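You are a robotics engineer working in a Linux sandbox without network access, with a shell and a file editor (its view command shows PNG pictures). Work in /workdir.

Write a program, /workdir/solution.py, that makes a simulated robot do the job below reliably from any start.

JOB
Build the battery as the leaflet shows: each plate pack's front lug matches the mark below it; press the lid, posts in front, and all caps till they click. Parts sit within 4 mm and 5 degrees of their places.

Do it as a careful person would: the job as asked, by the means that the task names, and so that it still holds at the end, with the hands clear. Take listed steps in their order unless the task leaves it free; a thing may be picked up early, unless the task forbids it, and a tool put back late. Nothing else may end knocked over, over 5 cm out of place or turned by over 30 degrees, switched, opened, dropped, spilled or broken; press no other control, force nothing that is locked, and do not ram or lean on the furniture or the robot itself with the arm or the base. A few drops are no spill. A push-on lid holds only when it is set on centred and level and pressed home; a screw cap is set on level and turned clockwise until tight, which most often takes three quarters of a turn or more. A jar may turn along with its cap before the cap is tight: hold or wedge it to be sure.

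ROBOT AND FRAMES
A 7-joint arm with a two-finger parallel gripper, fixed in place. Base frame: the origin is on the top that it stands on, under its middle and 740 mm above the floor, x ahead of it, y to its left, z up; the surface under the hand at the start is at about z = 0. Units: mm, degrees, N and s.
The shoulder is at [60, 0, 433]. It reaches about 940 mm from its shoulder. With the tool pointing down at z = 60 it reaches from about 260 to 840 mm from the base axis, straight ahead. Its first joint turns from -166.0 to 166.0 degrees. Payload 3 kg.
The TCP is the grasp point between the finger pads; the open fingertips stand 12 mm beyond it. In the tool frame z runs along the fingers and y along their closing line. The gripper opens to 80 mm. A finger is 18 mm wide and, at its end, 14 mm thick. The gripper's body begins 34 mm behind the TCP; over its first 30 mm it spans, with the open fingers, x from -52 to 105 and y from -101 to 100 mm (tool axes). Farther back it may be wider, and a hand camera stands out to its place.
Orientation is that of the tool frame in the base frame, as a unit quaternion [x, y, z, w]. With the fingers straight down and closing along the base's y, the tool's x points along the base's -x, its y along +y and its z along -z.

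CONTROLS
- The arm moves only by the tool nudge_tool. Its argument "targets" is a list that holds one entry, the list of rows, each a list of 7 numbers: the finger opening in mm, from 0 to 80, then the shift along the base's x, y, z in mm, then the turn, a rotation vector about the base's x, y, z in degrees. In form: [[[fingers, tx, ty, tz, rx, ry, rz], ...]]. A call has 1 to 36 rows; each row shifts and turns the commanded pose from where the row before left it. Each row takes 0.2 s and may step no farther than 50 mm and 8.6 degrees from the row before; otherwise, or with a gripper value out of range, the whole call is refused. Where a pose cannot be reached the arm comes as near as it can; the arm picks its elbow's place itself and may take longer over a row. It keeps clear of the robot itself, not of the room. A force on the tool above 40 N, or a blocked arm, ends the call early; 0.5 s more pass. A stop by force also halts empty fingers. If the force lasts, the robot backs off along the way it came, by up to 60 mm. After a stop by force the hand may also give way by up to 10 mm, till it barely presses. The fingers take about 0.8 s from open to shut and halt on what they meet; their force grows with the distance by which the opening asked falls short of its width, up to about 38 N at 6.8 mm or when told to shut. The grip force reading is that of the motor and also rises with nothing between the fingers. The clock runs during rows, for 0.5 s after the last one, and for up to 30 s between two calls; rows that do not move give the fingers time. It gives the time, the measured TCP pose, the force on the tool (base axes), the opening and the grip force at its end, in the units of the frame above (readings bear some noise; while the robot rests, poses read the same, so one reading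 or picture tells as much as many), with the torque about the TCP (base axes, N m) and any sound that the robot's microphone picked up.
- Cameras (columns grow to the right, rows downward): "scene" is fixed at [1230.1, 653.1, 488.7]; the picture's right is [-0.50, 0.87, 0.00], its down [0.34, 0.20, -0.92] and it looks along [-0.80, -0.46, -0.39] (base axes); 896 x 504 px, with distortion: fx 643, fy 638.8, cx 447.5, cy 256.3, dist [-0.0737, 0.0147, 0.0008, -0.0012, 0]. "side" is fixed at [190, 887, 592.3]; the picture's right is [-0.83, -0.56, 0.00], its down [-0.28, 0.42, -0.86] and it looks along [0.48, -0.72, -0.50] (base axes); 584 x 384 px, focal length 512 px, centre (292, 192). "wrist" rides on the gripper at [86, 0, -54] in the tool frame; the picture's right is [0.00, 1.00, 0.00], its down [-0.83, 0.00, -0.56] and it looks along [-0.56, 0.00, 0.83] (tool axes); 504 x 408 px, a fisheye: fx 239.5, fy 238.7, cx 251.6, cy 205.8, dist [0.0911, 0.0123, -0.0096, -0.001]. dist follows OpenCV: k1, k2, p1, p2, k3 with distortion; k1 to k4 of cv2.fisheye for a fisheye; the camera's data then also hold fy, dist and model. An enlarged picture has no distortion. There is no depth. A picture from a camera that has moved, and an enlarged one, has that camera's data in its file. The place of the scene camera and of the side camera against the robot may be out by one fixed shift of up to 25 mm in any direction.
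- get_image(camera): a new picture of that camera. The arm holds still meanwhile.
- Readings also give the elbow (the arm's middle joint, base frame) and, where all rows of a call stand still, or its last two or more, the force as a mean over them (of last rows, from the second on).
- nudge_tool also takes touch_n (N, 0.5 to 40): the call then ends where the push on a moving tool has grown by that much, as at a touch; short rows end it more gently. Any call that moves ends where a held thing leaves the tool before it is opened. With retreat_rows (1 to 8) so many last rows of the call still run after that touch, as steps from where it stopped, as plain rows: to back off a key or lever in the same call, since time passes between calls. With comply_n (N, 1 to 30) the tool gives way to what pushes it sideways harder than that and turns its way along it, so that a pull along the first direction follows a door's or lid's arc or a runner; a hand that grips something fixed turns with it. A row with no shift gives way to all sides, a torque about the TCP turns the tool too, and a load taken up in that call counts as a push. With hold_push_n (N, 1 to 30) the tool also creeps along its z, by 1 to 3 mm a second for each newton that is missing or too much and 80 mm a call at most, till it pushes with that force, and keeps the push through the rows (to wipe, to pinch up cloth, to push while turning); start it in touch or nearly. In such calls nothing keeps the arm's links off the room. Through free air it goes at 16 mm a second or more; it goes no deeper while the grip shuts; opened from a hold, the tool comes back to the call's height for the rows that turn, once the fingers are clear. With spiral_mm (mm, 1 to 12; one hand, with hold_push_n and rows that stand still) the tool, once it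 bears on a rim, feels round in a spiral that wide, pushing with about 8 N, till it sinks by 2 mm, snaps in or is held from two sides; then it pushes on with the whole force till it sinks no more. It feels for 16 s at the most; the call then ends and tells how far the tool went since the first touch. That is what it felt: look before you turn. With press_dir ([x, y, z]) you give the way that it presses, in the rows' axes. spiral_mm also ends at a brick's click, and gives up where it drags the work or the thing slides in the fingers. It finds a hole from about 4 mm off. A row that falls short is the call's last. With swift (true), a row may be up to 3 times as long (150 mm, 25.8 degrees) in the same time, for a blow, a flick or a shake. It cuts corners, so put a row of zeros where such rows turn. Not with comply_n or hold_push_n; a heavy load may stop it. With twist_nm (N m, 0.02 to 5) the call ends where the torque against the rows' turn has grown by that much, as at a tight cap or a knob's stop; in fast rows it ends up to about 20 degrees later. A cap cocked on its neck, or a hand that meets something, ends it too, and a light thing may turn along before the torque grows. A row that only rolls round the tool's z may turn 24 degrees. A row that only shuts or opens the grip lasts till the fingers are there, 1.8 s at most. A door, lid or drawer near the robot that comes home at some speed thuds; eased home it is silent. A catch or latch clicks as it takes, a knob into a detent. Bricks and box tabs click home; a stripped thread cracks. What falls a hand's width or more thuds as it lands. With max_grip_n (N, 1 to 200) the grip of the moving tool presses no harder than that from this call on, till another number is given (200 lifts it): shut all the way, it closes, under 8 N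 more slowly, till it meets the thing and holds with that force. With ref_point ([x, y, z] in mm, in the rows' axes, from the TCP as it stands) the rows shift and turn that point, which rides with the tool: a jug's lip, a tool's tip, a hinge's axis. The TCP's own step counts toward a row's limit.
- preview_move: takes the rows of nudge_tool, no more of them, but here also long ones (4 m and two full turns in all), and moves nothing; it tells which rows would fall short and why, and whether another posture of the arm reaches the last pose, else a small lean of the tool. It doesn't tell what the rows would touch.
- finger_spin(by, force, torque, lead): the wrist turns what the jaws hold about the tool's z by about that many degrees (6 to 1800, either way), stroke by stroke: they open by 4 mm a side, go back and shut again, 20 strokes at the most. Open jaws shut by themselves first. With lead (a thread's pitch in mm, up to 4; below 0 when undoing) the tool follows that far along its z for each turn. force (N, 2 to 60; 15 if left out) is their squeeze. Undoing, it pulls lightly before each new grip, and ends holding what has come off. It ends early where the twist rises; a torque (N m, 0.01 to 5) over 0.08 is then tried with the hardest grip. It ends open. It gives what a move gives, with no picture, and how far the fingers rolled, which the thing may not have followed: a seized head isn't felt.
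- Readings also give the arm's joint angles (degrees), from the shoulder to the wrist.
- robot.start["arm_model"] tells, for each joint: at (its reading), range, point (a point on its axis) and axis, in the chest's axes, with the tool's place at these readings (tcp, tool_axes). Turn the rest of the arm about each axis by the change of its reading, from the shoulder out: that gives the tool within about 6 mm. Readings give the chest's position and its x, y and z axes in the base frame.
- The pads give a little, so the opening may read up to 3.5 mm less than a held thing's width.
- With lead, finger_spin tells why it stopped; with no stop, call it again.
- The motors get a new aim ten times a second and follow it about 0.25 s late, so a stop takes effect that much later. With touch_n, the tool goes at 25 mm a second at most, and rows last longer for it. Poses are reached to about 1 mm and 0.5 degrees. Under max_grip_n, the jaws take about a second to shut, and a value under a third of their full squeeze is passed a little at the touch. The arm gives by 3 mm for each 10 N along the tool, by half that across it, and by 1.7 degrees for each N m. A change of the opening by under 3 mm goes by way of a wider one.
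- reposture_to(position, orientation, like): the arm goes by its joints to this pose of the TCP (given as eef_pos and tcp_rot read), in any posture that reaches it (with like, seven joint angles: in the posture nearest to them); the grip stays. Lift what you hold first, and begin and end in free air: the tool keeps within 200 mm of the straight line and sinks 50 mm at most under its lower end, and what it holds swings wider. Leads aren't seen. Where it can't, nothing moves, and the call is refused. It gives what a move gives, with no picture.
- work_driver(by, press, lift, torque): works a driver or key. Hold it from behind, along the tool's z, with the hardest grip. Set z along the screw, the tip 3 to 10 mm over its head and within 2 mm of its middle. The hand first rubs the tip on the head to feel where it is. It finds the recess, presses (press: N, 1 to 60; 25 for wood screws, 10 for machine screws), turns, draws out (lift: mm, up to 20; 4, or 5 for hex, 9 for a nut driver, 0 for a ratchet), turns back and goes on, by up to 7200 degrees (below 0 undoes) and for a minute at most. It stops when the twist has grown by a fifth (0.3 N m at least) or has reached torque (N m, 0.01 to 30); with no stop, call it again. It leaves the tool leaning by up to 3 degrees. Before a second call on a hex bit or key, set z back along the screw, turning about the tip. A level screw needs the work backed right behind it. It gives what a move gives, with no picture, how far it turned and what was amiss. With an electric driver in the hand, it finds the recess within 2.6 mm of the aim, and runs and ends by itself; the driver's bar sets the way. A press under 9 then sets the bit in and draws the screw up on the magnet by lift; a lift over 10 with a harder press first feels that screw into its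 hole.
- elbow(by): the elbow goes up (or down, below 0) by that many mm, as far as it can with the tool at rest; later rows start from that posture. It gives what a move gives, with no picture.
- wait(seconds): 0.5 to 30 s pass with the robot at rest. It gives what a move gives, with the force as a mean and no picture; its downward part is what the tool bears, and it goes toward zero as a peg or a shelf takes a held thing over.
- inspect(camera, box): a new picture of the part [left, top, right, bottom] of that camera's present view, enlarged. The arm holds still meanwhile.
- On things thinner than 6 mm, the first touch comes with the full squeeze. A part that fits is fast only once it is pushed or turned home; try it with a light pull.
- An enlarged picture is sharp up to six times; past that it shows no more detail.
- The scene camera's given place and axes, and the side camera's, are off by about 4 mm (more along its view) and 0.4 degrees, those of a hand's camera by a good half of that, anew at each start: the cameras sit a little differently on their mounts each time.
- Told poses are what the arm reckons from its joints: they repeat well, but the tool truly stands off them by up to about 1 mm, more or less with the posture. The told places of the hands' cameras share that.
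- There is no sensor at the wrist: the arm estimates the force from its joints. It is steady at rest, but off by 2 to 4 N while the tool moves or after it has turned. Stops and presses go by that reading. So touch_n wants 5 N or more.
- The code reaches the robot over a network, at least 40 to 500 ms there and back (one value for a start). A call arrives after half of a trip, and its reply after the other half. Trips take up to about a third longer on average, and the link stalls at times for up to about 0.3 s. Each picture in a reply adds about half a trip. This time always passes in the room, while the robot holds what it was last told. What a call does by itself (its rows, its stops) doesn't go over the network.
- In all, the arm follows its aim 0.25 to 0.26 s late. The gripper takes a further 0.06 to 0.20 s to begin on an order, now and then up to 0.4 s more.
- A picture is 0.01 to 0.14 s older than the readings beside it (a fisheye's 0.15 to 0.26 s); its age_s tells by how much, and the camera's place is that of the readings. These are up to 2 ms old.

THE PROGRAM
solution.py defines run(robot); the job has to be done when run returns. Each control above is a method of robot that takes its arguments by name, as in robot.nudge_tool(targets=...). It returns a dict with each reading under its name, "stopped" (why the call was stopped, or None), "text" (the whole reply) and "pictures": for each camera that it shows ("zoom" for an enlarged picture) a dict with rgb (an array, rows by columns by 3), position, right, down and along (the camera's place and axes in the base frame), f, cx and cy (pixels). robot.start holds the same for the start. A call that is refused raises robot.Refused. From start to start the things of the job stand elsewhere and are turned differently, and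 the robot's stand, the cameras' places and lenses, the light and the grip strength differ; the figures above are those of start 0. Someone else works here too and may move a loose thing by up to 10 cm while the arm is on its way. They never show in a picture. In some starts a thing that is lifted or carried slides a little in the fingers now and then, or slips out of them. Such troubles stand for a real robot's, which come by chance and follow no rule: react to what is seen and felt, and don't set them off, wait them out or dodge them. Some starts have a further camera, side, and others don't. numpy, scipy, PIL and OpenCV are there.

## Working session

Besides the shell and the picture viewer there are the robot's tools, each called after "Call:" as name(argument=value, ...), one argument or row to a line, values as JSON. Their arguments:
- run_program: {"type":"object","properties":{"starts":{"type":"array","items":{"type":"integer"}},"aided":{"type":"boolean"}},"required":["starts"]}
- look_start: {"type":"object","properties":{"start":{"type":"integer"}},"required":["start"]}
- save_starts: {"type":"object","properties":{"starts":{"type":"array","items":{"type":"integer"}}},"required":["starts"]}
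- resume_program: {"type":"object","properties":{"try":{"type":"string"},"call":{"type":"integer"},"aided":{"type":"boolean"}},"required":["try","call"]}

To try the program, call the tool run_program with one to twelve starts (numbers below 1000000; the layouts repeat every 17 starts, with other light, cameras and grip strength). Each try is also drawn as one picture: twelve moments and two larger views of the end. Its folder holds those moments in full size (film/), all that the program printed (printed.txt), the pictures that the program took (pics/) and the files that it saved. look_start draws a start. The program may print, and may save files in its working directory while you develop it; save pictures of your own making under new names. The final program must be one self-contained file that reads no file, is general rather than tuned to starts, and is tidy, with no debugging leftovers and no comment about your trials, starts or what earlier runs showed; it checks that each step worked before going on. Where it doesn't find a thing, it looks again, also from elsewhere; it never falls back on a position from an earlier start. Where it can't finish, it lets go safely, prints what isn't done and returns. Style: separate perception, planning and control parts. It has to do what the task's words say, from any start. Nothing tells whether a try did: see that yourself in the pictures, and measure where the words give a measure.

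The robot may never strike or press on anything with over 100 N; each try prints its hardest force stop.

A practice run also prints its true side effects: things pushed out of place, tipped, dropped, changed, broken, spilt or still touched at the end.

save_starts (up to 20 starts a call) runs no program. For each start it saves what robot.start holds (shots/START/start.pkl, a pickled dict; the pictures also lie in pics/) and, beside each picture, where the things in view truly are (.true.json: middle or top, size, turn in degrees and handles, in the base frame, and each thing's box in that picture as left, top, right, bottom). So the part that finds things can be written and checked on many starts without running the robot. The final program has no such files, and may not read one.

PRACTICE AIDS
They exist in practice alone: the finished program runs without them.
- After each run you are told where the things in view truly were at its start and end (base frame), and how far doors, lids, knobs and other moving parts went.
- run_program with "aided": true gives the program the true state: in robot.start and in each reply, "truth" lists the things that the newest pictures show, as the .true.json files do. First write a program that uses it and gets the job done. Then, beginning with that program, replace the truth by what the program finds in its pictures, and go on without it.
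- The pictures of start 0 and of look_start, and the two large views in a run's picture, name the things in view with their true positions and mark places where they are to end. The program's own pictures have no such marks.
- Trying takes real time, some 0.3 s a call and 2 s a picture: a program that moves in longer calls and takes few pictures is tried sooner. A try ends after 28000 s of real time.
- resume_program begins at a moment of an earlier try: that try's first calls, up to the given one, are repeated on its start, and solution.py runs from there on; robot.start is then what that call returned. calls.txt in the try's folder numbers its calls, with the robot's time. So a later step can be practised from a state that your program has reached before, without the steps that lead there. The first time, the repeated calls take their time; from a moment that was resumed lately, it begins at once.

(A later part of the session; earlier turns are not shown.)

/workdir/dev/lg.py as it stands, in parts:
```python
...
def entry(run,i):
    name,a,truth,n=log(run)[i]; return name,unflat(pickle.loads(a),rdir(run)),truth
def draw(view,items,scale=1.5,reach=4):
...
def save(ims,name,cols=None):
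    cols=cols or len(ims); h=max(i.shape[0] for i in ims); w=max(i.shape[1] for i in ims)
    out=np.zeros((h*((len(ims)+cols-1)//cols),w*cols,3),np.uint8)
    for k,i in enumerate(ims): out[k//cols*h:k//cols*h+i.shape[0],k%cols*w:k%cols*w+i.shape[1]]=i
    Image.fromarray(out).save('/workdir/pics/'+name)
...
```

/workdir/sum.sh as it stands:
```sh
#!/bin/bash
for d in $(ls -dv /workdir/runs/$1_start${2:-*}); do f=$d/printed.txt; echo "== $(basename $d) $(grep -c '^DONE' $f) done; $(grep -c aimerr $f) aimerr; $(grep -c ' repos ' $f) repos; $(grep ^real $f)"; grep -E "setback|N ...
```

Call:
run_program(
  starts=[3,7,8,10,14,15],
  aided=true,
)

```text
start 3: the program ran to its end; ended at 335 s after 200 calls; force stops 0; side effects: build pack is still touched; picture: runs/015_start3/film.png
truly, at the start (base frame, mm): plate pack middle [835.0, 105.0, 57.0], turned 180.0 degrees; plate pack middle [785.0, 105.0, 57.0], turned 180.0 degrees; plate pack middle [735.0, 105.0, 57.0], turned 180.0 degrees; plate pack middle [385.0, 105.0, 57.0], turned 0.0 degrees; plate pack middle [335.0, 105.0, 57.0], turned 0.0 degrees; plate pack middle [285.0, 105.0, 57.0], turned 0.0 degrees; battery lid middle [788.0, 374.0, 22.0], turned 76.0 degrees; vent cap middle [335.0, 260.0, 21.0], turned 180.0 degrees; vent cap middle [295.0, 260.0, 21.0], turned 180.0 degrees; vent cap middle [255.0, 260.0, 21.0], turned 180.0 degrees; vent cap middle [335.0, 220.0, 21.0], turned 180.0 degrees; vent cap middle [295.0, 220.0, 21.0], turned 180.0 degrees; vent cap middle [255.0, 220.0, 21.0], turned 180.0 degrees; plus post cap middle [482.0, 341.0, 10.0], turned 147.0 degrees
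truly, at the end (base frame, mm): plate pack middle [621.0, 205.0, 62.0], turned -180.0 degrees; plate pack middle [572.0, 205.0, 62.0], turned -180.0 degrees; plate pack middle [524.0, 205.0, 62.0], turned -180.0 degrees; plate pack middle [500.0, 205.0, 62.0], turned 0.0 degrees; plate pack middle [549.0, 205.0, 62.0], turned 0.0 degrees; plate pack middle [597.0, 206.0, 178.0], turned 0.0 degrees; battery lid middle [788.0, 374.0, 22.0], turned 76.0 degrees; vent cap middle [335.0, 260.0, 21.0], turned 180.0 degrees; vent cap middle [295.0, 260.0, 21.0], turned 180.0 degrees; vent cap middle [255.0, 260.0, 21.0], turned 180.0 degrees; vent cap middle [335.0, 220.0, 21.0], turned 180.0 degrees; vent cap middle [295.0, 220.0, 21.0], turned 180.0 degrees; vent cap middle [255.0, 220.0, 21.0], turned 180.0 degrees; plus post cap middle [482.0, 341.0, 10.0], turned 147.0 degrees; battery case middle [560.0, 205.0, 52.0], turned -180.0 degrees; leaflet middle [647.0, -148.0, 133.0], turned 178.0 degrees

start 7: the program ran to its end; ended at 514 s after 240 calls; force stops 0; side effects: none; picture: runs/015_start7/film.png
truly, at the start (base frame, mm): plate pack middle [630.0, -481.0, 57.0], turned 135.0 degrees; plate pack middle [594.0, -445.0, 57.0], turned 135.0 degrees; plate pack middle [559.0, -410.0, 57.0], turned 135.0 degrees; plate pack middle [311.0, -163.0, 57.0], turned -45.0 degrees; plate pack middle [276.0, -127.0, 57.0], turned -45.0 degrees; plate pack middle [240.0, -92.0, 57.0], turned -45.0 degrees; battery lid middle [837.0, -302.0, 22.0], turned -59.0 degrees; vent cap middle [385.0, -18.0, 21.0], turned 135.0 degrees; vent cap middle [357.0, 11.0, 21.0], turned 135.0 degrees; vent cap middle [329.0, 39.0, 21.0], turned 135.0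 degrees; vent cap middle [357.0, -46.0, 21.0], turned 135.0 degrees; vent cap middle [329.0, -18.0, 21.0], turned 135.0 degrees; vent cap middle [301.0, 11.0, 21.0], turned 135.0 degrees; plus post cap middle [523.0, -110.0, 10.0], turned 145.0 degrees; battery case middle [506.0, -215.0, 52.0], turned 135.0 degrees; leaflet middle [384.0, -487.0, 133.0], turned 133.0 degrees
truly, at the end (base frame, mm): plate pack middle [549.0, -258.0, 62.0], turned 135.0 degrees; plate pack middle [514.0, -223.0, 62.0], turned 135.0 degrees; plate pack middle [480.0, -189.0, 62.0], turned 135.0 degrees; plate pack middle [463.0, -172.0, 62.0], turned -45.0 degrees; plate pack middle [499.0, -206.0, 62.0], turned -45.0 degrees; plate pack middle [410.0, -105.0, 12.0], turned -51.0 degrees; battery lid middle [837.0, -302.0, 22.0], turned -59.0 degrees; vent cap middle [385.0, -18.0, 21.0], turned 135.0 degrees; vent cap middle [357.0, 11.0, 21.0], turned 135.0 degrees; vent cap middle [329.0, 39.0, 21.0], turned 135.0 degrees; vent cap middle [357.0, -46.0, 21.0], turned 135.0 degrees; vent cap middle [329.0, -18.0, 21.0], turned 135.0 degrees; vent cap middle [301.0, 11.0, 21.0], turned 135.0 degrees; plus post cap middle [523.0, -110.0, 10.0], turned 145.0 degrees; battery case middle [506.0, -215.0, 52.0], turned 135.0 degrees; leaflet middle [384.0, -487.0, 133.0], turned 133.0 degrees

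start 8: the program ran to its end; ended at 869 s after 475 calls; force stops 0; side effects: none; picture: runs/015_start8/film.png
truly, at the start (base frame, mm): plate pack middle [835.0, 105.0, 57.0], turned 180.0 degrees; plate pack middle [785.0, 105.0, 57.0], turned 180.0 degrees; plate pack middle [735.0, 105.0, 57.0], turned 180.0 degrees; plate pack middle [385.0, 105.0, 57.0], turned 0.0 degrees; plate pack middle [335.0, 105.0, 57.0], turned 0.0 degrees; plate pack middle [285.0, 105.0, 57.0], turned 0.0 degrees; battery lid middle [762.0, 355.0, 22.0], turned 116.0 degrees; vent cap middle [335.0, 260.0, 21.0], turned 180.0 degrees; vent cap middle [295.0, 260.0, 21.0], turned 180.0 degrees; vent cap middle [255.0, 260.0, 21.0], turned 180.0 degrees; vent cap middle [335.0, 220.0, 21.0], turned 180.0 degrees; vent cap middle [295.0, 220.0, 21.0], turned 180.0 degrees; vent cap middle [255.0, 220.0, 21.0], turned 180.0 degrees; plus post cap middle [426.0, 213.0, 10.0], turned 30.0 degrees; leaflet middle [540.0, -146.0, 133.0], turned -177.0 degrees
truly, at the end (base frame, mm): plate pack middle [621.0, 205.0, 62.0], turned 180.0 degrees; plate pack middle [572.0, 205.0, 62.0], turned 180.0 degrees; plate pack middle [524.0, 205.0, 62.0], turned 180.0 degrees; plate pack middle [499.0, 206.0, 62.0], turned 0.0 degrees; plate pack middle [548.0, 206.0, 62.0], turned 0.0 degrees; plate pack middle [596.0, 206.0, 62.0], turned 0.0 degrees; battery lid middle [560.0, 205.0, 112.0], turned 180.0 degrees; vent cap middle [335.0, 260.0, 21.0], turned 180.0 degrees; vent cap middle [295.0, 260.0, 21.0], turned -123.0 degrees; vent cap middle [255.0, 260.0, 21.0], turned 180.0 degrees; vent cap middle [266.0, 297.0, 8.0], turned -169.0 degrees; vent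 cap middle [295.0, 220.0, 21.0], turned 180.0 degrees; vent cap middle [255.0, 220.0, 21.0], turned 180.0 degrees; plus post cap middle [422.0, 313.0, 10.0], turned -175.0 degrees; battery case middle [560.0, 205.0, 52.0], turned 180.0 degrees

start 10: the program ran to its end; ended at 656 s after 415 calls; force stops 0; side effects: none; picture: runs/015_start10/film.png
truly, at the start (base frame, mm): plate pack middle [5.0, -785.0, 57.0], turned 90.0 degrees; plate pack middle [5.0, -735.0, 57.0], turned 90.0 degrees; plate pack middle [5.0, -685.0, 57.0], turned 90.0 degrees; plate pack middle [5.0, -335.0, 57.0], turned -90.0 degrees; plate pack middle [5.0, -285.0, 57.0], turned -90.0 degrees; plate pack middle [5.0, -235.0, 57.0], turned -90.0 degrees; battery lid middle [153.0, -803.0, 22.0], turned 11.0 degrees; vent cap middle [160.0, -285.0, 21.0], turned 90.0 degrees; vent cap middle [160.0, -245.0, 21.0], turned 90.0 degrees; vent cap middle [160.0, -205.0, 21.0], turned 90.0 degrees; vent cap middle [120.0, -285.0, 21.0], turned 90.0 degrees; vent cap middle [120.0, -245.0, 21.0], turned 90.0 degrees; vent cap middle [120.0, -205.0, 21.0], turned 90.0 degrees; plus post cap middle [241.0, -529.0, 10.0], turned 86.0 degrees; battery case middle [105.0, -510.0, 52.0], turned 90.0 degrees
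truly, at the end (base frame, mm): plate pack middle [104.0, -570.0, 62.0], turned 90.0 degrees; plate pack middle [104.0, -522.0, 62.0], turned 90.0 degrees; plate pack middle [105.0, -473.0, 62.0], turned 90.0 degrees; plate pack middle [104.0, -449.0, 62.0], turned -90.0 degrees; plate pack middle [105.0, -497.0, 62.0], turned -90.0 degrees; plate pack middle [5.0, -235.0, 57.0], turned -90.0 degrees; battery lid middle [153.0, -803.0, 22.0], turned 11.0 degrees; vent cap middle [160.0, -285.0, 21.0], turned 90.0 degrees; vent cap middle [160.0, -245.0, 21.0], turned 90.0 degrees; vent cap middle [160.0, -205.0, 21.0], turned 90.0 degrees; vent cap middle [120.0, -285.0, 21.0], turned 90.0 degrees; vent cap middle [120.0, -245.0, 21.0], turned 90.0 degrees; vent cap middle [120.0, -205.0, 21.0], turned 90.0 degrees; plus post cap middle [241.0, -529.0, 10.0], turned 86.0 degrees; battery case middle [105.0, -510.0, 52.0], turned 90.0 degrees; leaflet middle [-211.0, -631.0, 133.0], turned 82.0 degrees

start 14: the program ran to its end; ended at 433 s after 211 calls; force stops 0; side effects: build pack is still touched; picture: runs/015_start14/film.png
truly, at the start (base frame, mm): plate pack middle [835.0, 105.0, 57.0], turned 180.0 degrees; plate pack middle [785.0, 105.0, 57.0], turned 180.0 degrees; plate pack middle [735.0, 105.0, 57.0], turned 180.0 degrees; plate pack middle [385.0, 105.0, 57.0], turned 0.0 degrees; plate pack middle [335.0, 105.0, 57.0], turned 0.0 degrees; plate pack middle [285.0, 105.0, 57.0], turned 0.0 degrees; battery lid middle [847.0, 286.0, 22.0], turned 43.0 degrees; vent cap middle [335.0, 260.0, 21.0], turned 180.0 degrees; vent cap middle [295.0, 260.0, 21.0], turned 180.0 degrees; vent cap middle [255.0, 260.0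, 21.0], turned 180.0 degrees; vent cap middle [335.0, 220.0, 21.0], turned 180.0 degrees; vent cap middle [295.0, 220.0, 21.0], turned 180.0 degrees; vent cap middle [255.0, 220.0, 21.0], turned 180.0 degrees; plus post cap middle [421.0, 182.0, 10.0], turned 158.0 degrees
truly, at the end (base frame, mm): plate pack middle [620.0, 205.0, 63.0], turned -180.0 degrees; plate pack middle [572.0, 205.0, 63.0], turned -180.0 degrees; plate pack middle [524.0, 205.0, 63.0], turned -180.0 degrees; plate pack middle [519.0, 205.0, 184.0], turned 0.0 degrees; plate pack middle [335.0, 105.0, 57.0], turned 0.0 degrees; plate pack middle [285.0, 105.0, 57.0], turned 0.0 degrees; battery lid middle [847.0, 286.0, 22.0], turned 43.0 degrees; vent cap middle [335.0, 260.0, 21.0], turned 180.0 degrees; vent cap middle [295.0, 260.0, 21.0], turned 180.0 degrees; vent cap middle [255.0, 260.0, 21.0], turned 180.0 degrees; vent cap middle [335.0, 220.0, 21.0], turned 180.0 degrees; vent cap middle [295.0, 220.0, 21.0], turned 180.0 degrees; vent cap middle [255.0, 220.0, 21.0], turned 180.0 degrees; plus post cap middle [421.0, 182.0, 10.0], turned 158.0 degrees; battery case middle [560.0, 205.0, 52.0], turned -180.0 degrees; leaflet middle [608.0, -120.0, 133.0], turned 174.0 degrees

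start 15: the program ran to its end; ended at 844 s after 465 calls; force stops 0; side effects: none; picture: runs/015_start15/film.png
truly, at the start (base frame, mm): plate pack middle [215.0, 345.0, 57.0], turned 0.0 degrees; plate pack middle [265.0, 345.0, 57.0], turned 0.0 degrees; plate pack middle [315.0, 345.0, 57.0], turned 0.0 degrees; plate pack middle [665.0, 345.0, 57.0], turned 180.0 degrees; plate pack middle [715.0, 345.0, 57.0], turned 180.0 degrees; plate pack middle [765.0, 345.0, 57.0], turned 180.0 degrees; battery lid middle [375.0, 102.0, 22.0], turned 8.0 degrees; vent cap middle [715.0, 190.0, 21.0], turned 0.0 degrees; vent cap middle [755.0, 190.0, 21.0], turned 0.0 degrees; vent cap middle [795.0, 190.0, 21.0], turned 0.0 degrees; vent cap middle [715.0, 230.0, 21.0], turned 0.0 degrees; vent cap middle [755.0, 230.0, 21.0], turned 0.0 degrees; vent cap middle [795.0, 230.0, 21.0], turned 0.0 degrees; plus post cap middle [535.0, 81.0, 10.0], turned 20.0 degrees; leaflet middle [499.0, 554.0, 133.0], turned -10.0 degrees; box of nitrile gloves middle [-30.0, 610.0, 33.0], turned 4.0 degrees
truly, at the end (base frame, mm): plate pack middle [528.0, 246.0, 62.0], turned 0.0 degrees; plate pack middle [479.0, 246.0, 62.0], turned 0.0 degrees; plate pack middle [429.0, 245.0, 62.0], turned 0.0 degrees; plate pack middle [454.0, 245.0, 62.0], turned 180.0 degrees; plate pack middle [503.0, 245.0, 62.0], turned -180.0 degrees; plate pack middle [551.0, 245.0, 62.0], turned 180.0 degrees; battery lid middle [491.0, 245.0, 113.0], turned 0.0 degrees; vent cap middle [454.0, 246.0, 137.0], turned 18.0 degrees; vent cap middle [503.0, 245.0, 138.0], turned 22.0 degrees; vent cap middle [552.0, 245.0, 138.0], turned 93.0 degrees; vent cap middle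 [429.0, 246.0, 137.0], turned -55.0 degrees; vent cap middle [478.0, 245.0, 137.0], turned 6.0 degrees; vent cap middle [527.0, 245.0, 138.0], turned 1.0 degrees; plus post cap middle [432.0, 213.0, 130.0], turned 116.0 degrees; battery case middle [491.0, 245.0, 52.0], turned 0.0 degrees; leaflet middle [499.0, 554.0, 133.0], turned -10.0 degrees
```

```bash
cd /workdir && W=170 H=16 ./sum.sh 015
```

```text
== 015_start3 5 done; 0 aimerr; 9 repos; real 336 cpu 25
DROP plate pack at [151. 83. 182.]
setback: dropped
fit_fallen[30] @120 (9.0s) support 0.83 plate pack mid [382. 104.8 56.5] yaw 0.2 tilt 2.6 | ERR [-2. 0.8 -0.5] true yaw 0.0 tilt 0
CHOSE[31] (0s) plate pack at [178. 101. 57.] tilt 3 to 167 w45.8 p[ 0. 0. 92.] cost 0 take [341. 104. -18. 1. 2.] seat [484. 110. -25. -0. -0.]
 #147 t242.8 n13 [456.8, 161.6, 229.2] F[-1.8, -1.6, -1.2] g0.0/17.3 stopped in row 9: the held thing left the tool; 
setback: the arm was stopped on its way
fit_fallen[40] @170 (8.4s) support 0.67 plate pack mid [380.4 120.9 79.3] yaw 1.4 tilt 9.2 | ERR [ 6.4 -0.1 0.3] true yaw 0.0 tilt 0
CHOSE[41] (0s) plate pack at [179. 84. 79.] tilt 9 to -0 w45.8 p[ 0. 0. 92.] cost 0 take [335. 126. -20. -3. -9.] seat [529. 110. -23. -0. -0.]
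CRASH Traceback (most recent call last):
== 015_start7 3 done; 0 aimerr; 13 repos; real 474 cpu 100
DROP plate pack at [-12. -0. 179.]
setback: dropped
fit_fallen[16] @74 (6.1s) support 1.00 plate pack mid [ 515.6 -224.8 63.4] yaw 135.3 tilt 2.4 | ERR [ 1.6 -0.8 0.4] true yaw 135.0 tilt 0
DROP plate pack at [ 12. 0. 178.]
setback: dropped
fit_fallen[34] @148 (9.5s) support 1.00 plate pack mid [ 499.9 -206.8 63.4] yaw -44.8 tilt 2.1 | ERR [ 0.9 -0.8 1.4] true yaw -45.0 tilt 0
 #158 t303.2 n16 [495.8, -222.8, 230.7] F[-0.4, -1.2, -1.2] g0.0/18.9 stopped in row 14: the held thing left the tool; 
setback: the arm was stopped on its way
fit_fallen[39] @183 (11.3s) support 0.85 plate pack mid [ 410.2 -104.4 12.1] yaw -36.7 tilt 89.2 | ERR [ 0.2 -0.4 0.1] true yaw -51.0 tilt 90
NOPLAN[40] (12s) plate pack at [146. -12. 12.] tilt 89 to 84
SHOVE True (2s)
fit_fallen[42] @211 (9.0s) support 0.88 plate pack mid [ 410. -104.7 12.5] yaw -47.0 tilt 89.8 | ERR [-0. 0.3 0.5] true yaw -51.0 tilt 90
NOPLAN[43] (10s) plate pack at [146. -11. 13.] tilt 90 to 84
SHOVE False (1s)
setback: no plate pack is in sight and within reach
NOPLAN[45] (12s) plate pack at [146. -11. 13.] tilt 90 to 84
== 015_start8 7 done; 2 aimerr; 30 repos; real 699 cpu 136
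DROP plate pack at [-174. 100. 147.]
setback: dropped
fit_fallen[12] @57 (9.2s) support 0.86 plate pack mid [736.6 106.1 57.6] yaw 179.9 tilt 2.6 | ERR [2.6 0.1 0.6] true yaw 180.0 tilt 0
CHOSE[13] (0s) plate pack at [-176. 100. 58.] tilt 3 to 6 w45.8 p[ 0. 0. 92.] cost 0 take [683. 105. -9. -0. -3.] seat [508. 110. -24. -0. -0.]
DROP plate pack at [ 65. 26. 182.]
setback: dropped
fit_fallen[40] @163 (0.2s) support 0.00 plus post cap mid [426.1 212.9 10. ] yaw 0.0 tilt 0.0 | ERR [ 4.1 -100.1 0. ] true yaw -175.0 tilt 90
fit_fallen[41] @169 (13.4s) support 0.93 plate pack mid [393.1 188.3 28. ] yaw 60.9 tilt 73.0 | ERR [1.1 1.3 0. ] true yaw 62.0 tilt 73
fit_fallen[42] @177 (1.5s) support 0.97 plus post cap mid [422.4 314.2 10.6] yaw 95.1 tilt 92.0 | ERR [0.4 1.2 0.6] true yaw -175.0 tilt 90
CHOSE[43] (13s) plate pack at [168. 18. 28.] tilt 73 to 33 w45.8 p[ 0. 0. 95.] cost 46 take [340. 47. 187. -8. -6.] REST 0 [462. 97. 180. 0. 68.]
fit_fallen[47] @204 (3.9s) support 0.76 plate pack mid [312. 382.2 50.9] yaw 56.2 tilt 0.7 | ERR [ 1. 0.2 -0.1] true yaw 57.0 tilt 0
CHOSE[48] (0s) plate pack at [ 249. -176. 51.] tilt 1 to -103 w45.8 p[ 0. 0. 92.] cost 0 take [458. 98. -0. -0. 1.] seat [530. 110. -23. -0. -0.]
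DROP plate pack at [235. 82. 182.]
setback: dropped
fit_fallen[57] @254 (7.5s) support 0.94 plate pack mid [350.9 112.2 37.6] yaw 69.5 tilt 89.9 | ERR [-0.1 1.2 -0.4] true yaw 104.0 tilt 90
CHOSE[58] (11s) plate pack at [210. 94. 38.] tilt 90 to -180 w45.8 p[ 0. 0. 95.] cost 50 take [356. 45. -18. 7. 21.] REST 0 [460. 98. 121. 58. 35.]
== 015_start10 5 done; 14 aimerr; 31 repos; real 516 cpu 29
DROP plate pack at [ 61. -0. 178.]
setback: dropped
fit_fallen[29] @113 (9.1s) support 1.00 plate pack mid [ 104.4 -455.1 63.3] yaw -91.4 tilt 7.6 | ERR [-1.6 -6.1 1.3] true yaw -90.0 tilt 0
CHOSE[30] (0s) plate pack at [55. 1. 63.] tilt 8 to -7 w45.8 p[ 0. 0. 92.] cost 4 take [451. 112. -7. -2. -7.] seat [451. 112. -6. -0. -0.]
setback: the arm fell short
Not done, because the plate pack could not be fitted in many tries. Still to fit: 1 x plate pack, 1 x lid, 6 x vent cap, 1 x plus post cap.
== 015_start14 3 done; 0 aimerr; 10 repos; real 410 cpu 68
DROP plate pack at [ 61. 0. 178.]
setback: dropped
fit_fallen[31] @127 (8.7s) support 0.59 plate pack mid [598.3 204.9 95.5] yaw -2.1 tilt 37.2 | ERR [-21.7 -0.1 33.5] true yaw -180.0 tilt 0
fit_fallen[32] @133 (0.2s) support 0.00 plus post cap mid [590.4 207.8 84.4] yaw 0.0 tilt 0.0 | ERR [169.4 25.8 74.4] true yaw 158.0 tilt 0
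CHOSE[33] (0s) plate pack at [-39. 0. 95.] tilt 37 to 5 w45.8 p[ 0. 0. 92.] cost 8 take [548. 135. -22. -8. -29.] seat [485. 112. -25. 3. 7.]
setback: the plate pack is not where it was
fit_fallen[37] @160 (9.4s) support 0.53 plate pack mid [587.3 204.7 85.3] yaw 0.1 tilt 20.9 | ERR [15.3 -0.3 23.3] true yaw -180.0 tilt 0
fit_fallen[38] @166 (12.5s) support 0.89 plate pack mid [533.6 203.9 121.6] yaw -13.0 tilt 88.1 | ERR [-0.4 -0.1 -1.4] true yaw 164.0 tilt 90
CHOSE[39] (0s) plate pack at [-28. 0. 85.] tilt 21 to 1 w45.8 p[ 0. 0. 92.] cost 4 take [549. 131. -22. -7. -20.] seat [484. 112. -25. -0. -0.]
setback: the plate pack is not where it was
fit_fallen[43] @194 (6.7s) support 0.88 plate pack mid [533.5 204.1 122.6] yaw -37.7 tilt 89.7 | ERR [-0.5 0.1 -0.4] true yaw 164.0 tilt 90
fit_fallen[44] @200 (7.9s) support 0.81 plate pack mid [533.5 203.9 122.7] yaw -23.5 tilt 88.9 | ERR [-0.5 -0.1 -0.3] true yaw 164.0 tilt 90
CHOSE[45] (11s) plate pack at [ 26. 1. 123.] tilt 90 to 180 w45.8 p[ 0. 0. 95.] cost 33 take [561. 130. -22. 22. 56.] seat [477. 112. -26. -13. -27.]
CRASH Traceback (most recent call last):
== 015_start15 13 done; 0 aimerr; 20 repos; real 630 cpu 53
DROP plate pack at [-12. -0. 179.]
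setback: dropped
fit_fallen[16] @74 (7.5s) support 1.00 plate pack mid [480.6 245.5 63.8] yaw -0.5 tilt 2.8 | ERR [1.6 0.5 0.8] true yaw 0.0 tilt 0
DROP plate pack at [174. 101. 151.]
setback: dropped
fit_fallen[29] @133 (9.2s) support 0.84 plate pack mid [664.9 345.9 57.3] yaw 179.8 tilt 0.2 | ERR [-0.1 -0.1 0.3] true yaw 180.0 tilt 0
DROP lid at [-114. -143. 153.]
setback: dropped
fit_fallen[52] @226 (5.0s) support 0.99 lid mid [378.5 104.1 22.1] yaw 1.9 tilt 0.3 | ERR [0.5 1.1 0.1] true yaw 2.0 tilt 0
DROP vent cap at [ 22. 31. 170.]
setback: dropped
fit_fallen[63] @285 (1.9s) support 0.93 vent cap mid [544.5 275.4 133.1] yaw -172.4 tilt 1.0 | ERR [-0.5 1.4 1.1] true yaw 12.0 tilt 0
CHOSE[64] (0s) vent cap at [ 54. 30. 133.] tilt 1 to -172 w14.9 p[ 0. 0. 19.5] cost 0 take [557. 146. 53. -0. -1.] seat [443. 148. -4. -0. -0.]
DROP vent cap at [278. -39. 180.]
setback: dropped
fit_fallen[93] @410 (1.9s) support 0.65 vent cap mid [725.1 229.5 26.1] yaw -82.3 tilt 89.5 | ERR [0.1 0.5 0.1] true yaw -171.0 tilt 90
```

```bash
cd /workdir && for s in 3 14; do grep -B2 -A40 CRASH runs/015_start$s/printed.txt | grep -vE '^\s*[~^]+\s*$|^ *$' | (head -2; tail -7) | cut -c1-260; grep -A60 CRASH runs/015_start$s/printed.txt | grep -E "Error|Refused|in [a-z_]+$" | tail -4 | cut -c1-300; done; W=170 H=50 ./sum.sh 015 8 | tail -n +18 | head -22;  W=170 H=50 ./sum.sh 015 15 | tail -n +18; grep -m1 -B7 -A3 "fell short" runs/015_start10/printed.txt | cut -c1-250
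```

```text
  #198 t331.5 nudge n7 [284.9, 105.3, 137.7] F[1.1, -1.1, -4.1] g45.9/21.9 q[-59, -34, 109, 167, 83, 38, -32] e[26, 212, 678] held [-5.6 -0.3 49.4] tilt 0  
  #199 t335.3 nudge n16 [597.5, 205.4, 227.3] F[1.3, -0.1, -3.5] g45.9/21.9 q[-102, -48, 116, 112, 51, 63, -12] e[187, 238, 617] held [-6.9  0.6 48.8] tilt 1  
Refused: it found no way there; nothing moved
  #209 t428.1 nudge n7 [582.7, 204.4, 163.5] F[-1.0, 0.5, -4.5] g45.8/43.1 q[13, 64, 4, 60, 11, 112, 15] e[370, 78, 493] held [-3.3  0.7 52.6] tilt 65  
  #210 t432.4 nudge n16 [490.0, 204.8, 227.9] F[-0.5, -1.3, -6.1] g45.8/42.8 q[49, 11, -30, 143, -97, 4, 117] e[177, 72, 728] held [-2.2  0.1 52.9] tilt 24  
Refused: it found no way there; nothing moved
fit_fallen[62] @281 (4.7s) support 0.72 plate pack mid [313.1 380.9 50.8] yaw 176.3 tilt 0.3 | ERR [ 1.1 0.9 -0.2] true yaw 176.0 tilt 0
DROP vent cap at [225. -14. 137.]
setback: dropped
fit_fallen[81] @366 (2.3s) support 0.74 vent cap mid [296. 260.9 20.8] yaw 137.1 tilt 1.3 | ERR [ 1. 0.9 -0.2] true yaw -180.0 tilt 0
fit_fallen[82] @372 (1.6s) support 0.94 vent cap mid [306.5 248.3 25.7] yaw -110.3 tilt 91.8 | ERR [0.5 1.3 0.7] true yaw -22.0 tilt 90
NOPLAN[83] (5s) vent cap at [254. -42. 26.] tilt 92 to -110
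SHOVE True (3s)
fit_fallen[85] @399 (1.5s) support 0.78 vent cap mid [312.3 246.4 25.3] yaw 62.6 tilt 86.4 | ERR [ 0.3 1.4 -0.7] true yaw -28.0 tilt 90
fit_fallen[86] @407 (2.2s) support 0.89 vent cap mid [312.4 246.4 25.5] yaw -117.4 tilt 90.2 | ERR [ 0.4 1.4 -0.5] true yaw -28.0 tilt 90
NOPLAN[87] (5s) vent cap at [249. -40. 25.] tilt 86 to -117
SHOVE True (4s)
fit_fallen[89] @435 (0.4s) support 0.10 vent cap mid [307.7 255. 25.6] yaw 1.2 tilt 86.8 | ERR [12.7 -5. 4.6] true yaw -123.0 tilt 0
fit_fallen[90] @442 (1.4s) support 0.96 vent cap mid [258.9 298.7 7.5] yaw 141.6 tilt 91.6 | ERR [ 0.9 1.7 -0.5] true yaw 50.0 tilt 90
NOPLAN[91] (5s) vent cap at [302. -92. 8.] tilt 92 to 142
SHOVE True (9s)
fit_fallen[93] @472 (1.9s) support 0.81 vent cap mid [266. 298.7 6.9] yaw 100.7 tilt 91.0 | ERR [ 0. 1.7 -1.1] true yaw -169.0 tilt 90
CHOSE[94] (5s) vent cap at [295. -92. 7.] tilt 91 to 101 w14.9 p[ 0. 0. 19.5] cost 63 take [ 361. 15. -134. 1. -1.] REST 90 [459. 15. 0. 0. -0.]
CRASH Traceback (most recent call last):
fit_fallen[94] @416 (0.4s) support 0.00 vent cap mid [508.1 243.9 117.6] yaw 0.0 tilt 0.0 | ERR [ 5.1 -1.1 -18.4] true yaw 22.0 tilt 0
CHOSE[95] (4s) vent cap at [235. -15. 26.] tilt 90 to -82 w14.9 p[ 0. 0. 23.] cost 35 take [ 701. 34. -100. 59. -10.] seat [553. 151. 124. 25. 17.]
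DONE plate pack
CHOSE[40] (0s) plate pack at [275. 101.  57.] tilt 0 to 0 w45.8 p[ 0.  0. 92.] cost 8 take [242. 106.  13.  -2.   7.] seat [550. 112.  -5.   1.   7.]
  #151 t246.4 nudge n13 [-0.0, -259.2, 176.1] F[-0.9, 1.6, 0.3] g55.9/0.0 q[-58, -7, -52, 173, -25, 19, 5] e[11, -43, 753]   
  #152 t247.2 repos n0 [-0.1, -259.3, 176.1] F[-0.6, 1.5, 0.2] g55.9/0.1 q[-58, -7, -51, 173, -25, 19, 5] e[11, -43, 753]   
fit_resting[41] @153 (0.0s) views 1 support 0.95 plate pack mid [   4.8 -234.7   57.7] yaw -90.2 tilt 0.0 | ERR [-0.2  0.3  0.7] true yaw -90.0 tilt 0
  #154 t248.3 nudge n3 [0.8, -252.0, 165.0] F[-0.4, -0.3, 0.1] g55.9/0.1 q[-34, -6, -79, 173, -34, 17, 11] e[-3, -54, 749]   {'out of reach, approached as far as the arm can': "row 1 (row 1: the arm would meet the robot's body; short by 8.0 mm and 0.
   aimerr [ -4.  -16.2  26.    0.    0.1   0.1]
setback: the arm fell short
  #155 t250.1 nudge n6 [0.6, -252.1, 189.7] F[-0.8, 0.5, -0.9] g55.9/0.2 q[-49, -18, -67, 173, -46, 29, 18] e[-45, 6, 741]   
  #156 t254.2 nudge n18 [35.9, -689.3, 299.4] F[0.1, 0.7, 0.1] g55.9/0.1 q[57, -53, -131, 70, -35, 86, 16] e[-42, -274, 576]   
  #157 t259.6 repos n0 [35.4, -689.5, 300.1] F[0.0, 1.8, -0.8] g55.9/0.0 q[-90, 42, -2, 71, 1, 80, -1] e[54, -276, 608]   
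```

```bash
cd /workdir && grep -B6 -m1 "^SHOVE" runs/015_start7/printed.txt | sed -E 's/ e\[[^]]*\]//; s/  +/ /g' | cut -c1-170;  grep -B3 "^SHOVE" runs/015_start8/printed.txt | sed -E 's/ e\[[^]]*\]//; s/  +/ /g' | cut -c1-170; grep -A60 CRASH runs/015_start8/printed.txt | grep -E "Error|Refused:" ; grep -A16 "CHOSE.*) lid" runs/015_start8/printed.txt | sed -E 's/ q\[[^]]*\] e\[[^]]*\]//; s/  +/ /g' | cut -c1-190;  grep -A24 "CHOSE.95" runs/015_start15/printed.txt | sed -E 's/ e\[[^]]*\]//; s/  +/ /g' | cut -c1-200 | tail -16; cd dev; cat > t7.py <<'E'
from lg import *
ims=[]
for run,i in (((15,7),39),((15,8),82),((15,14),31)):
    n,a,t=entry(run,i); ims+=[draw(v,[],0.6) for v in a[0]]
save(ims,'v1.png',3)
E
python3 t7.py
```

```text
 #185 t370.0 nudge n8 [497.8, -71.6, 178.1] F[0.0, 3.2, -3.2] g80.1/0.0 q[-18, 19, 13, 134, -32, 48, -23] 
 #186 t371.8 nudge n1 [497.8, -71.7, 178.1] F[0.2, 2.7, -2.8] g0.0/19.8 q[-18, 19, 13, 134, -31, 48, -23] 
 #187 t373.9 nudge n6 [498.1, -71.4, 48.9] F[0.7, 3.8, -2.6] g0.0/19.4 q[-13, 39, 7, 127, -42, 37, -13] 
 #188 t376.8 nudge n11 [497.7, -71.7, 17.1] F[-0.6, 1.0, 0.6] g0.0/19.7 q[-12, 44, 5, 124, -43, 35, -11] 
 #189 t379.2 nudge n8 [467.8, -72.2, 16.7] F[1.5, 0.3, -1.5] g0.0/19.5 q[-13, 42, 4, 129, -47, 32, -8] 
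 #190 t381.1 nudge n5 [467.6, -72.0, 42.5] F[-2.0, 0.3, -1.7] g0.0/19.5 q[-13, 38, 5, 132, -45, 34, -10] 
SHOVE True (2s)
 #378 t668.9 nudge n28 [284.8, 248.1, 33.4] F[-4.4, 0.0, 1.4] g0.0/22.3 q[46, 37, 0, 156, 0, -13, 31] stopped in row 6: TOUCH 
 aimerr [-1.3 -2.3 0.5 0. 0.6 0.6]
 #379 t670.4 nudge n5 [285.6, 249.7, 57.9] F[1.2, -0.1, -1.2] g0.0/23.1 q[48, 32, 0, 158, 1, -10, 31] 
SHOVE True (3s)
--
 #412 t736.3 nudge n11 [317.8, 214.8, 33.1] F[1.0, 1.5, 0.6] g0.0/22.7 q[37, 37, 4, 155, 10, -13, 30] 
 #413 t742.5 nudge n28 [318.2, 324.3, 32.6] F[-1.3, -2.3, -1.2] g0.0/22.9 q[53, 39, 1, 143, 16, -2, 37] 
 #414 t744.0 nudge n5 [318.7, 324.2, 57.9] F[0.5, 1.9, 0.1] g0.0/22.7 q[54, 34, 0, 145, 17, 0, 37] 
SHOVE True (4s)
--
 #447 t811.4 nudge n11 [224.5, 293.2, 17.5] F[0.1, 1.1, 0.6] g0.0/19.5 q[73, 43, -1, 133, -44, 46, -4] 
 #448 t817.6 nudge n28 [302.2, 370.6, 17.9] F[-0.6, 0.2, 0.0] g0.0/19.7 q[69, 49, -1, 116, -41, 54, -15] 
 #449 t819.1 nudge n5 [302.0, 370.1, 42.5] F[0.2, 0.7, -0.8] g0.0/19.8 q[68, 45, -1, 118, -41, 55, -16] 
SHOVE True (9s)
Refused: it found no way there; nothing moved
CHOSE[71] (1s) lid at [-201. -149. 22.] tilt 0 to 0 w28 p[ 0. 0. 37.] cost 12 take [786. 45. -91. -0. -6.] seat [541. 133. -22. -0. -0.]
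 #307 t556.6 nudge n35 [758.9, 353.1, 178.6] F[-0.7, 1.5, 0.3] g79.9/0.1 
 #308 t558.2 repos n0 [759.1, 353.3, 179.1] F[-0.3, 0.6, 0.0] g79.9/0.0 
fit_resting[72] @309 (0.1s) views 1 support 0.93 lid mid [762.6 355.9 20.9] yaw 115.7 tilt 0.0 | ERR [ 0.6 0.9 -1.1] true yaw 116.0 tilt 0
 #310 t560.0 nudge n5 [758.8, 354.6, 76.0] F[0.2, -0.6, 0.0] g37.7/0.1 
fit_resting[73] @311 (0.1s) views 2 support 0.78 lid mid [762.5 355.7 21.3] yaw 115.8 tilt 0.0 | ERR [ 0.5 0.7 -0.7] true yaw 116.0 tilt 0
 #312 t561.6 nudge n4 [760.4, 354.9, 60.4] F[1.7, 1.0, 1.4] g37.7/0.0 
 #313 t563.3 nudge n6 [761.9, 355.5, 45.3] F[-1.5, 0.5, -0.4] g37.4/0.0 
 #314 t564.3 nudge n1 [761.7, 355.6, 45.4] F[-1.2, 0.2, -0.7] g28.6/28.9 
 #315 t566.2 nudge n7 [761.9, 355.3, 76.5] F[-0.5, 0.4, -2.8] g28.6/29.9 held [-0.2 -2.4 23.4] tilt 1 
 #316 t570.0 nudge n16 [605.9, 206.0, 171.7] F[0.2, 0.0, -3.2] g27.9/29.1 held [-0.1 0.1 23.7] tilt 3 
fit_held[74] @317 (0.3s) support 0.88 slide [-1.3 0.63 2.02 0.43 -1.1 -0.14] lid mid [607.8 206.4 147.5] yaw 179.9 tilt 1.2 | ERR [ 1.8 0.4 -0.5] true yaw 180.0 tilt 3
fit_fixture[75] @317 (0.0s) support 0.98 moved [-0.04 -0.31 -0. ]
 #318 t572.0 nudge n5 [559.6, 204.9, 171.4] F[-1.4, 0.1, -1.7] g27.9/28.9 held [ 0.2 -0.9 24.4] tilt 2 
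 #319 t573.5 nudge n5 [559.4, 204.8, 145.3] F[-1.0, -0.7, -1.2] g27.9/28.6 held [ 0.1 -0.8 24.3] tilt 2 
 #320 t575.3 nudge n5 [560.1, 204.5, 137.0] F[-0.5, -0.3, -0.1] g27.9/29.1 held [-0.2 0.3 24. ] tilt 0 stopped in row 5: TOUCH 
 #321 t576.4 nudge n3 [560.0, 204.9, 136.9] F[0.5, 0.4, 3.5] g27.9/29.0 held [-0.3 -0.1 23.9] tilt 0 
 #426 t770.9 nudge n36 [568.6, 268.1, 194.8] F[-1.8, 2.1, 1.3] g13.9/30.3 q[1, 35, 21, 107, 15, 57, -124] held [-0.2 0.4 17.3] tilt 3 
 #427 t772.5 nudge n4 [557.8, 269.2, 186.2] F[-0.7, 3.6, 2.2] g13.9/29.8 q[0, 35, 23, 108, 11, 56, -135] held [-1. -0.2 16.9] tilt 2 
 #428 t774.0 repos n0 [557.4, 269.7, 187.2] F[-0.2, 3.3, 0.6] g13.9/29.8 q[19, 33, 3, 107, 24, 60, -143] held [ 0.1 -0. 17.4] tilt 1 
fit_held[98] @429 (0.0s) support 1.00 slide [-2.53 -0.24 1.4 0.24 1.97 -0.14] vent cap mid [549.1 274.9 171.9] yaw 149.5 tilt 1.9 | ERR [-0.9 0.9 -0.1] true yaw 94.0 tilt 1
fit_fixture[99] @429 (0.0s) support 0.84 moved [-0.04 -0.04 -0.35]
 #430 t776.1 nudge n4 [560.3, 239.8, 187.3] F[0.1, 3.0, 0.0] g13.9/30.0 q[16, 33, 2, 108, 24, 62, -146] held [-0.8 -0.3 17.3] tilt 2 
 #431 t777.6 nudge n4 [560.2, 239.4, 164.9] F[-0.4, 2.7, 1.6] g13.9/29.8 q[16, 35, 3, 108, 25, 60, -147] held [-0.7 0.1 16.8] tilt 2 
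 #432 t779.9 nudge n6 [560.3, 239.7, 151.7] F[-0.9, -0.7, 0.7] g13.9/30.5 q[15, 37, 3, 107, 25, 59, -147] held [-1.2 -0.4 16.8] tilt 1 stopped in row 6: TOUCH {'heard': 'snap, pop'}
 #433 t781.3 nudge n3 [560.2, 239.6, 151.7] F[-0.9, -0.8, 0.3] g13.9/30.1 q[15, 37, 3, 107, 25, 59, -147] 
 #434 t782.5 nudge n1 [560.2, 239.6, 151.7] F[-0.9, -1.3, 0.5] g23.8/0.1 q[15, 37, 3, 107, 25, 59, -147] 
 #435 t784.2 nudge n5 [560.2, 239.7, 176.5] F[-0.3, 1.5, -2.1] g23.8/0.0 q[15, 34, 3, 108, 24, 61, -146] 
DONE vent cap
 #436 t790.0 nudge n22 [489.9, 245.7, 228.4] F[0.9, 1.5, -1.7] g23.8/0.1 q[48, 12, -18, 138, 7, 30, -5] 
 #437 t791.4 repos n0 [490.0, 245.6, 228.5] F[0.5, 2.0, -1.5] g23.8/0.1 q[38, 11, -8, 138, 3, 30, -2] 
 #438 t792.9 nudge n1 [489.9, 245.6, 228.4] F[0.6, 1.9, -1.5] g79.4/0.1 q[38, 11, -8, 138, 3, 30, -2] 
 #440 t799.0 nudge n24 [489.8, 245.7, 228.7] F[-0.3, 1.4, -1.0] g79.4/0.1 q[18, 11, 10, 138, -4, 30, -137] 
```

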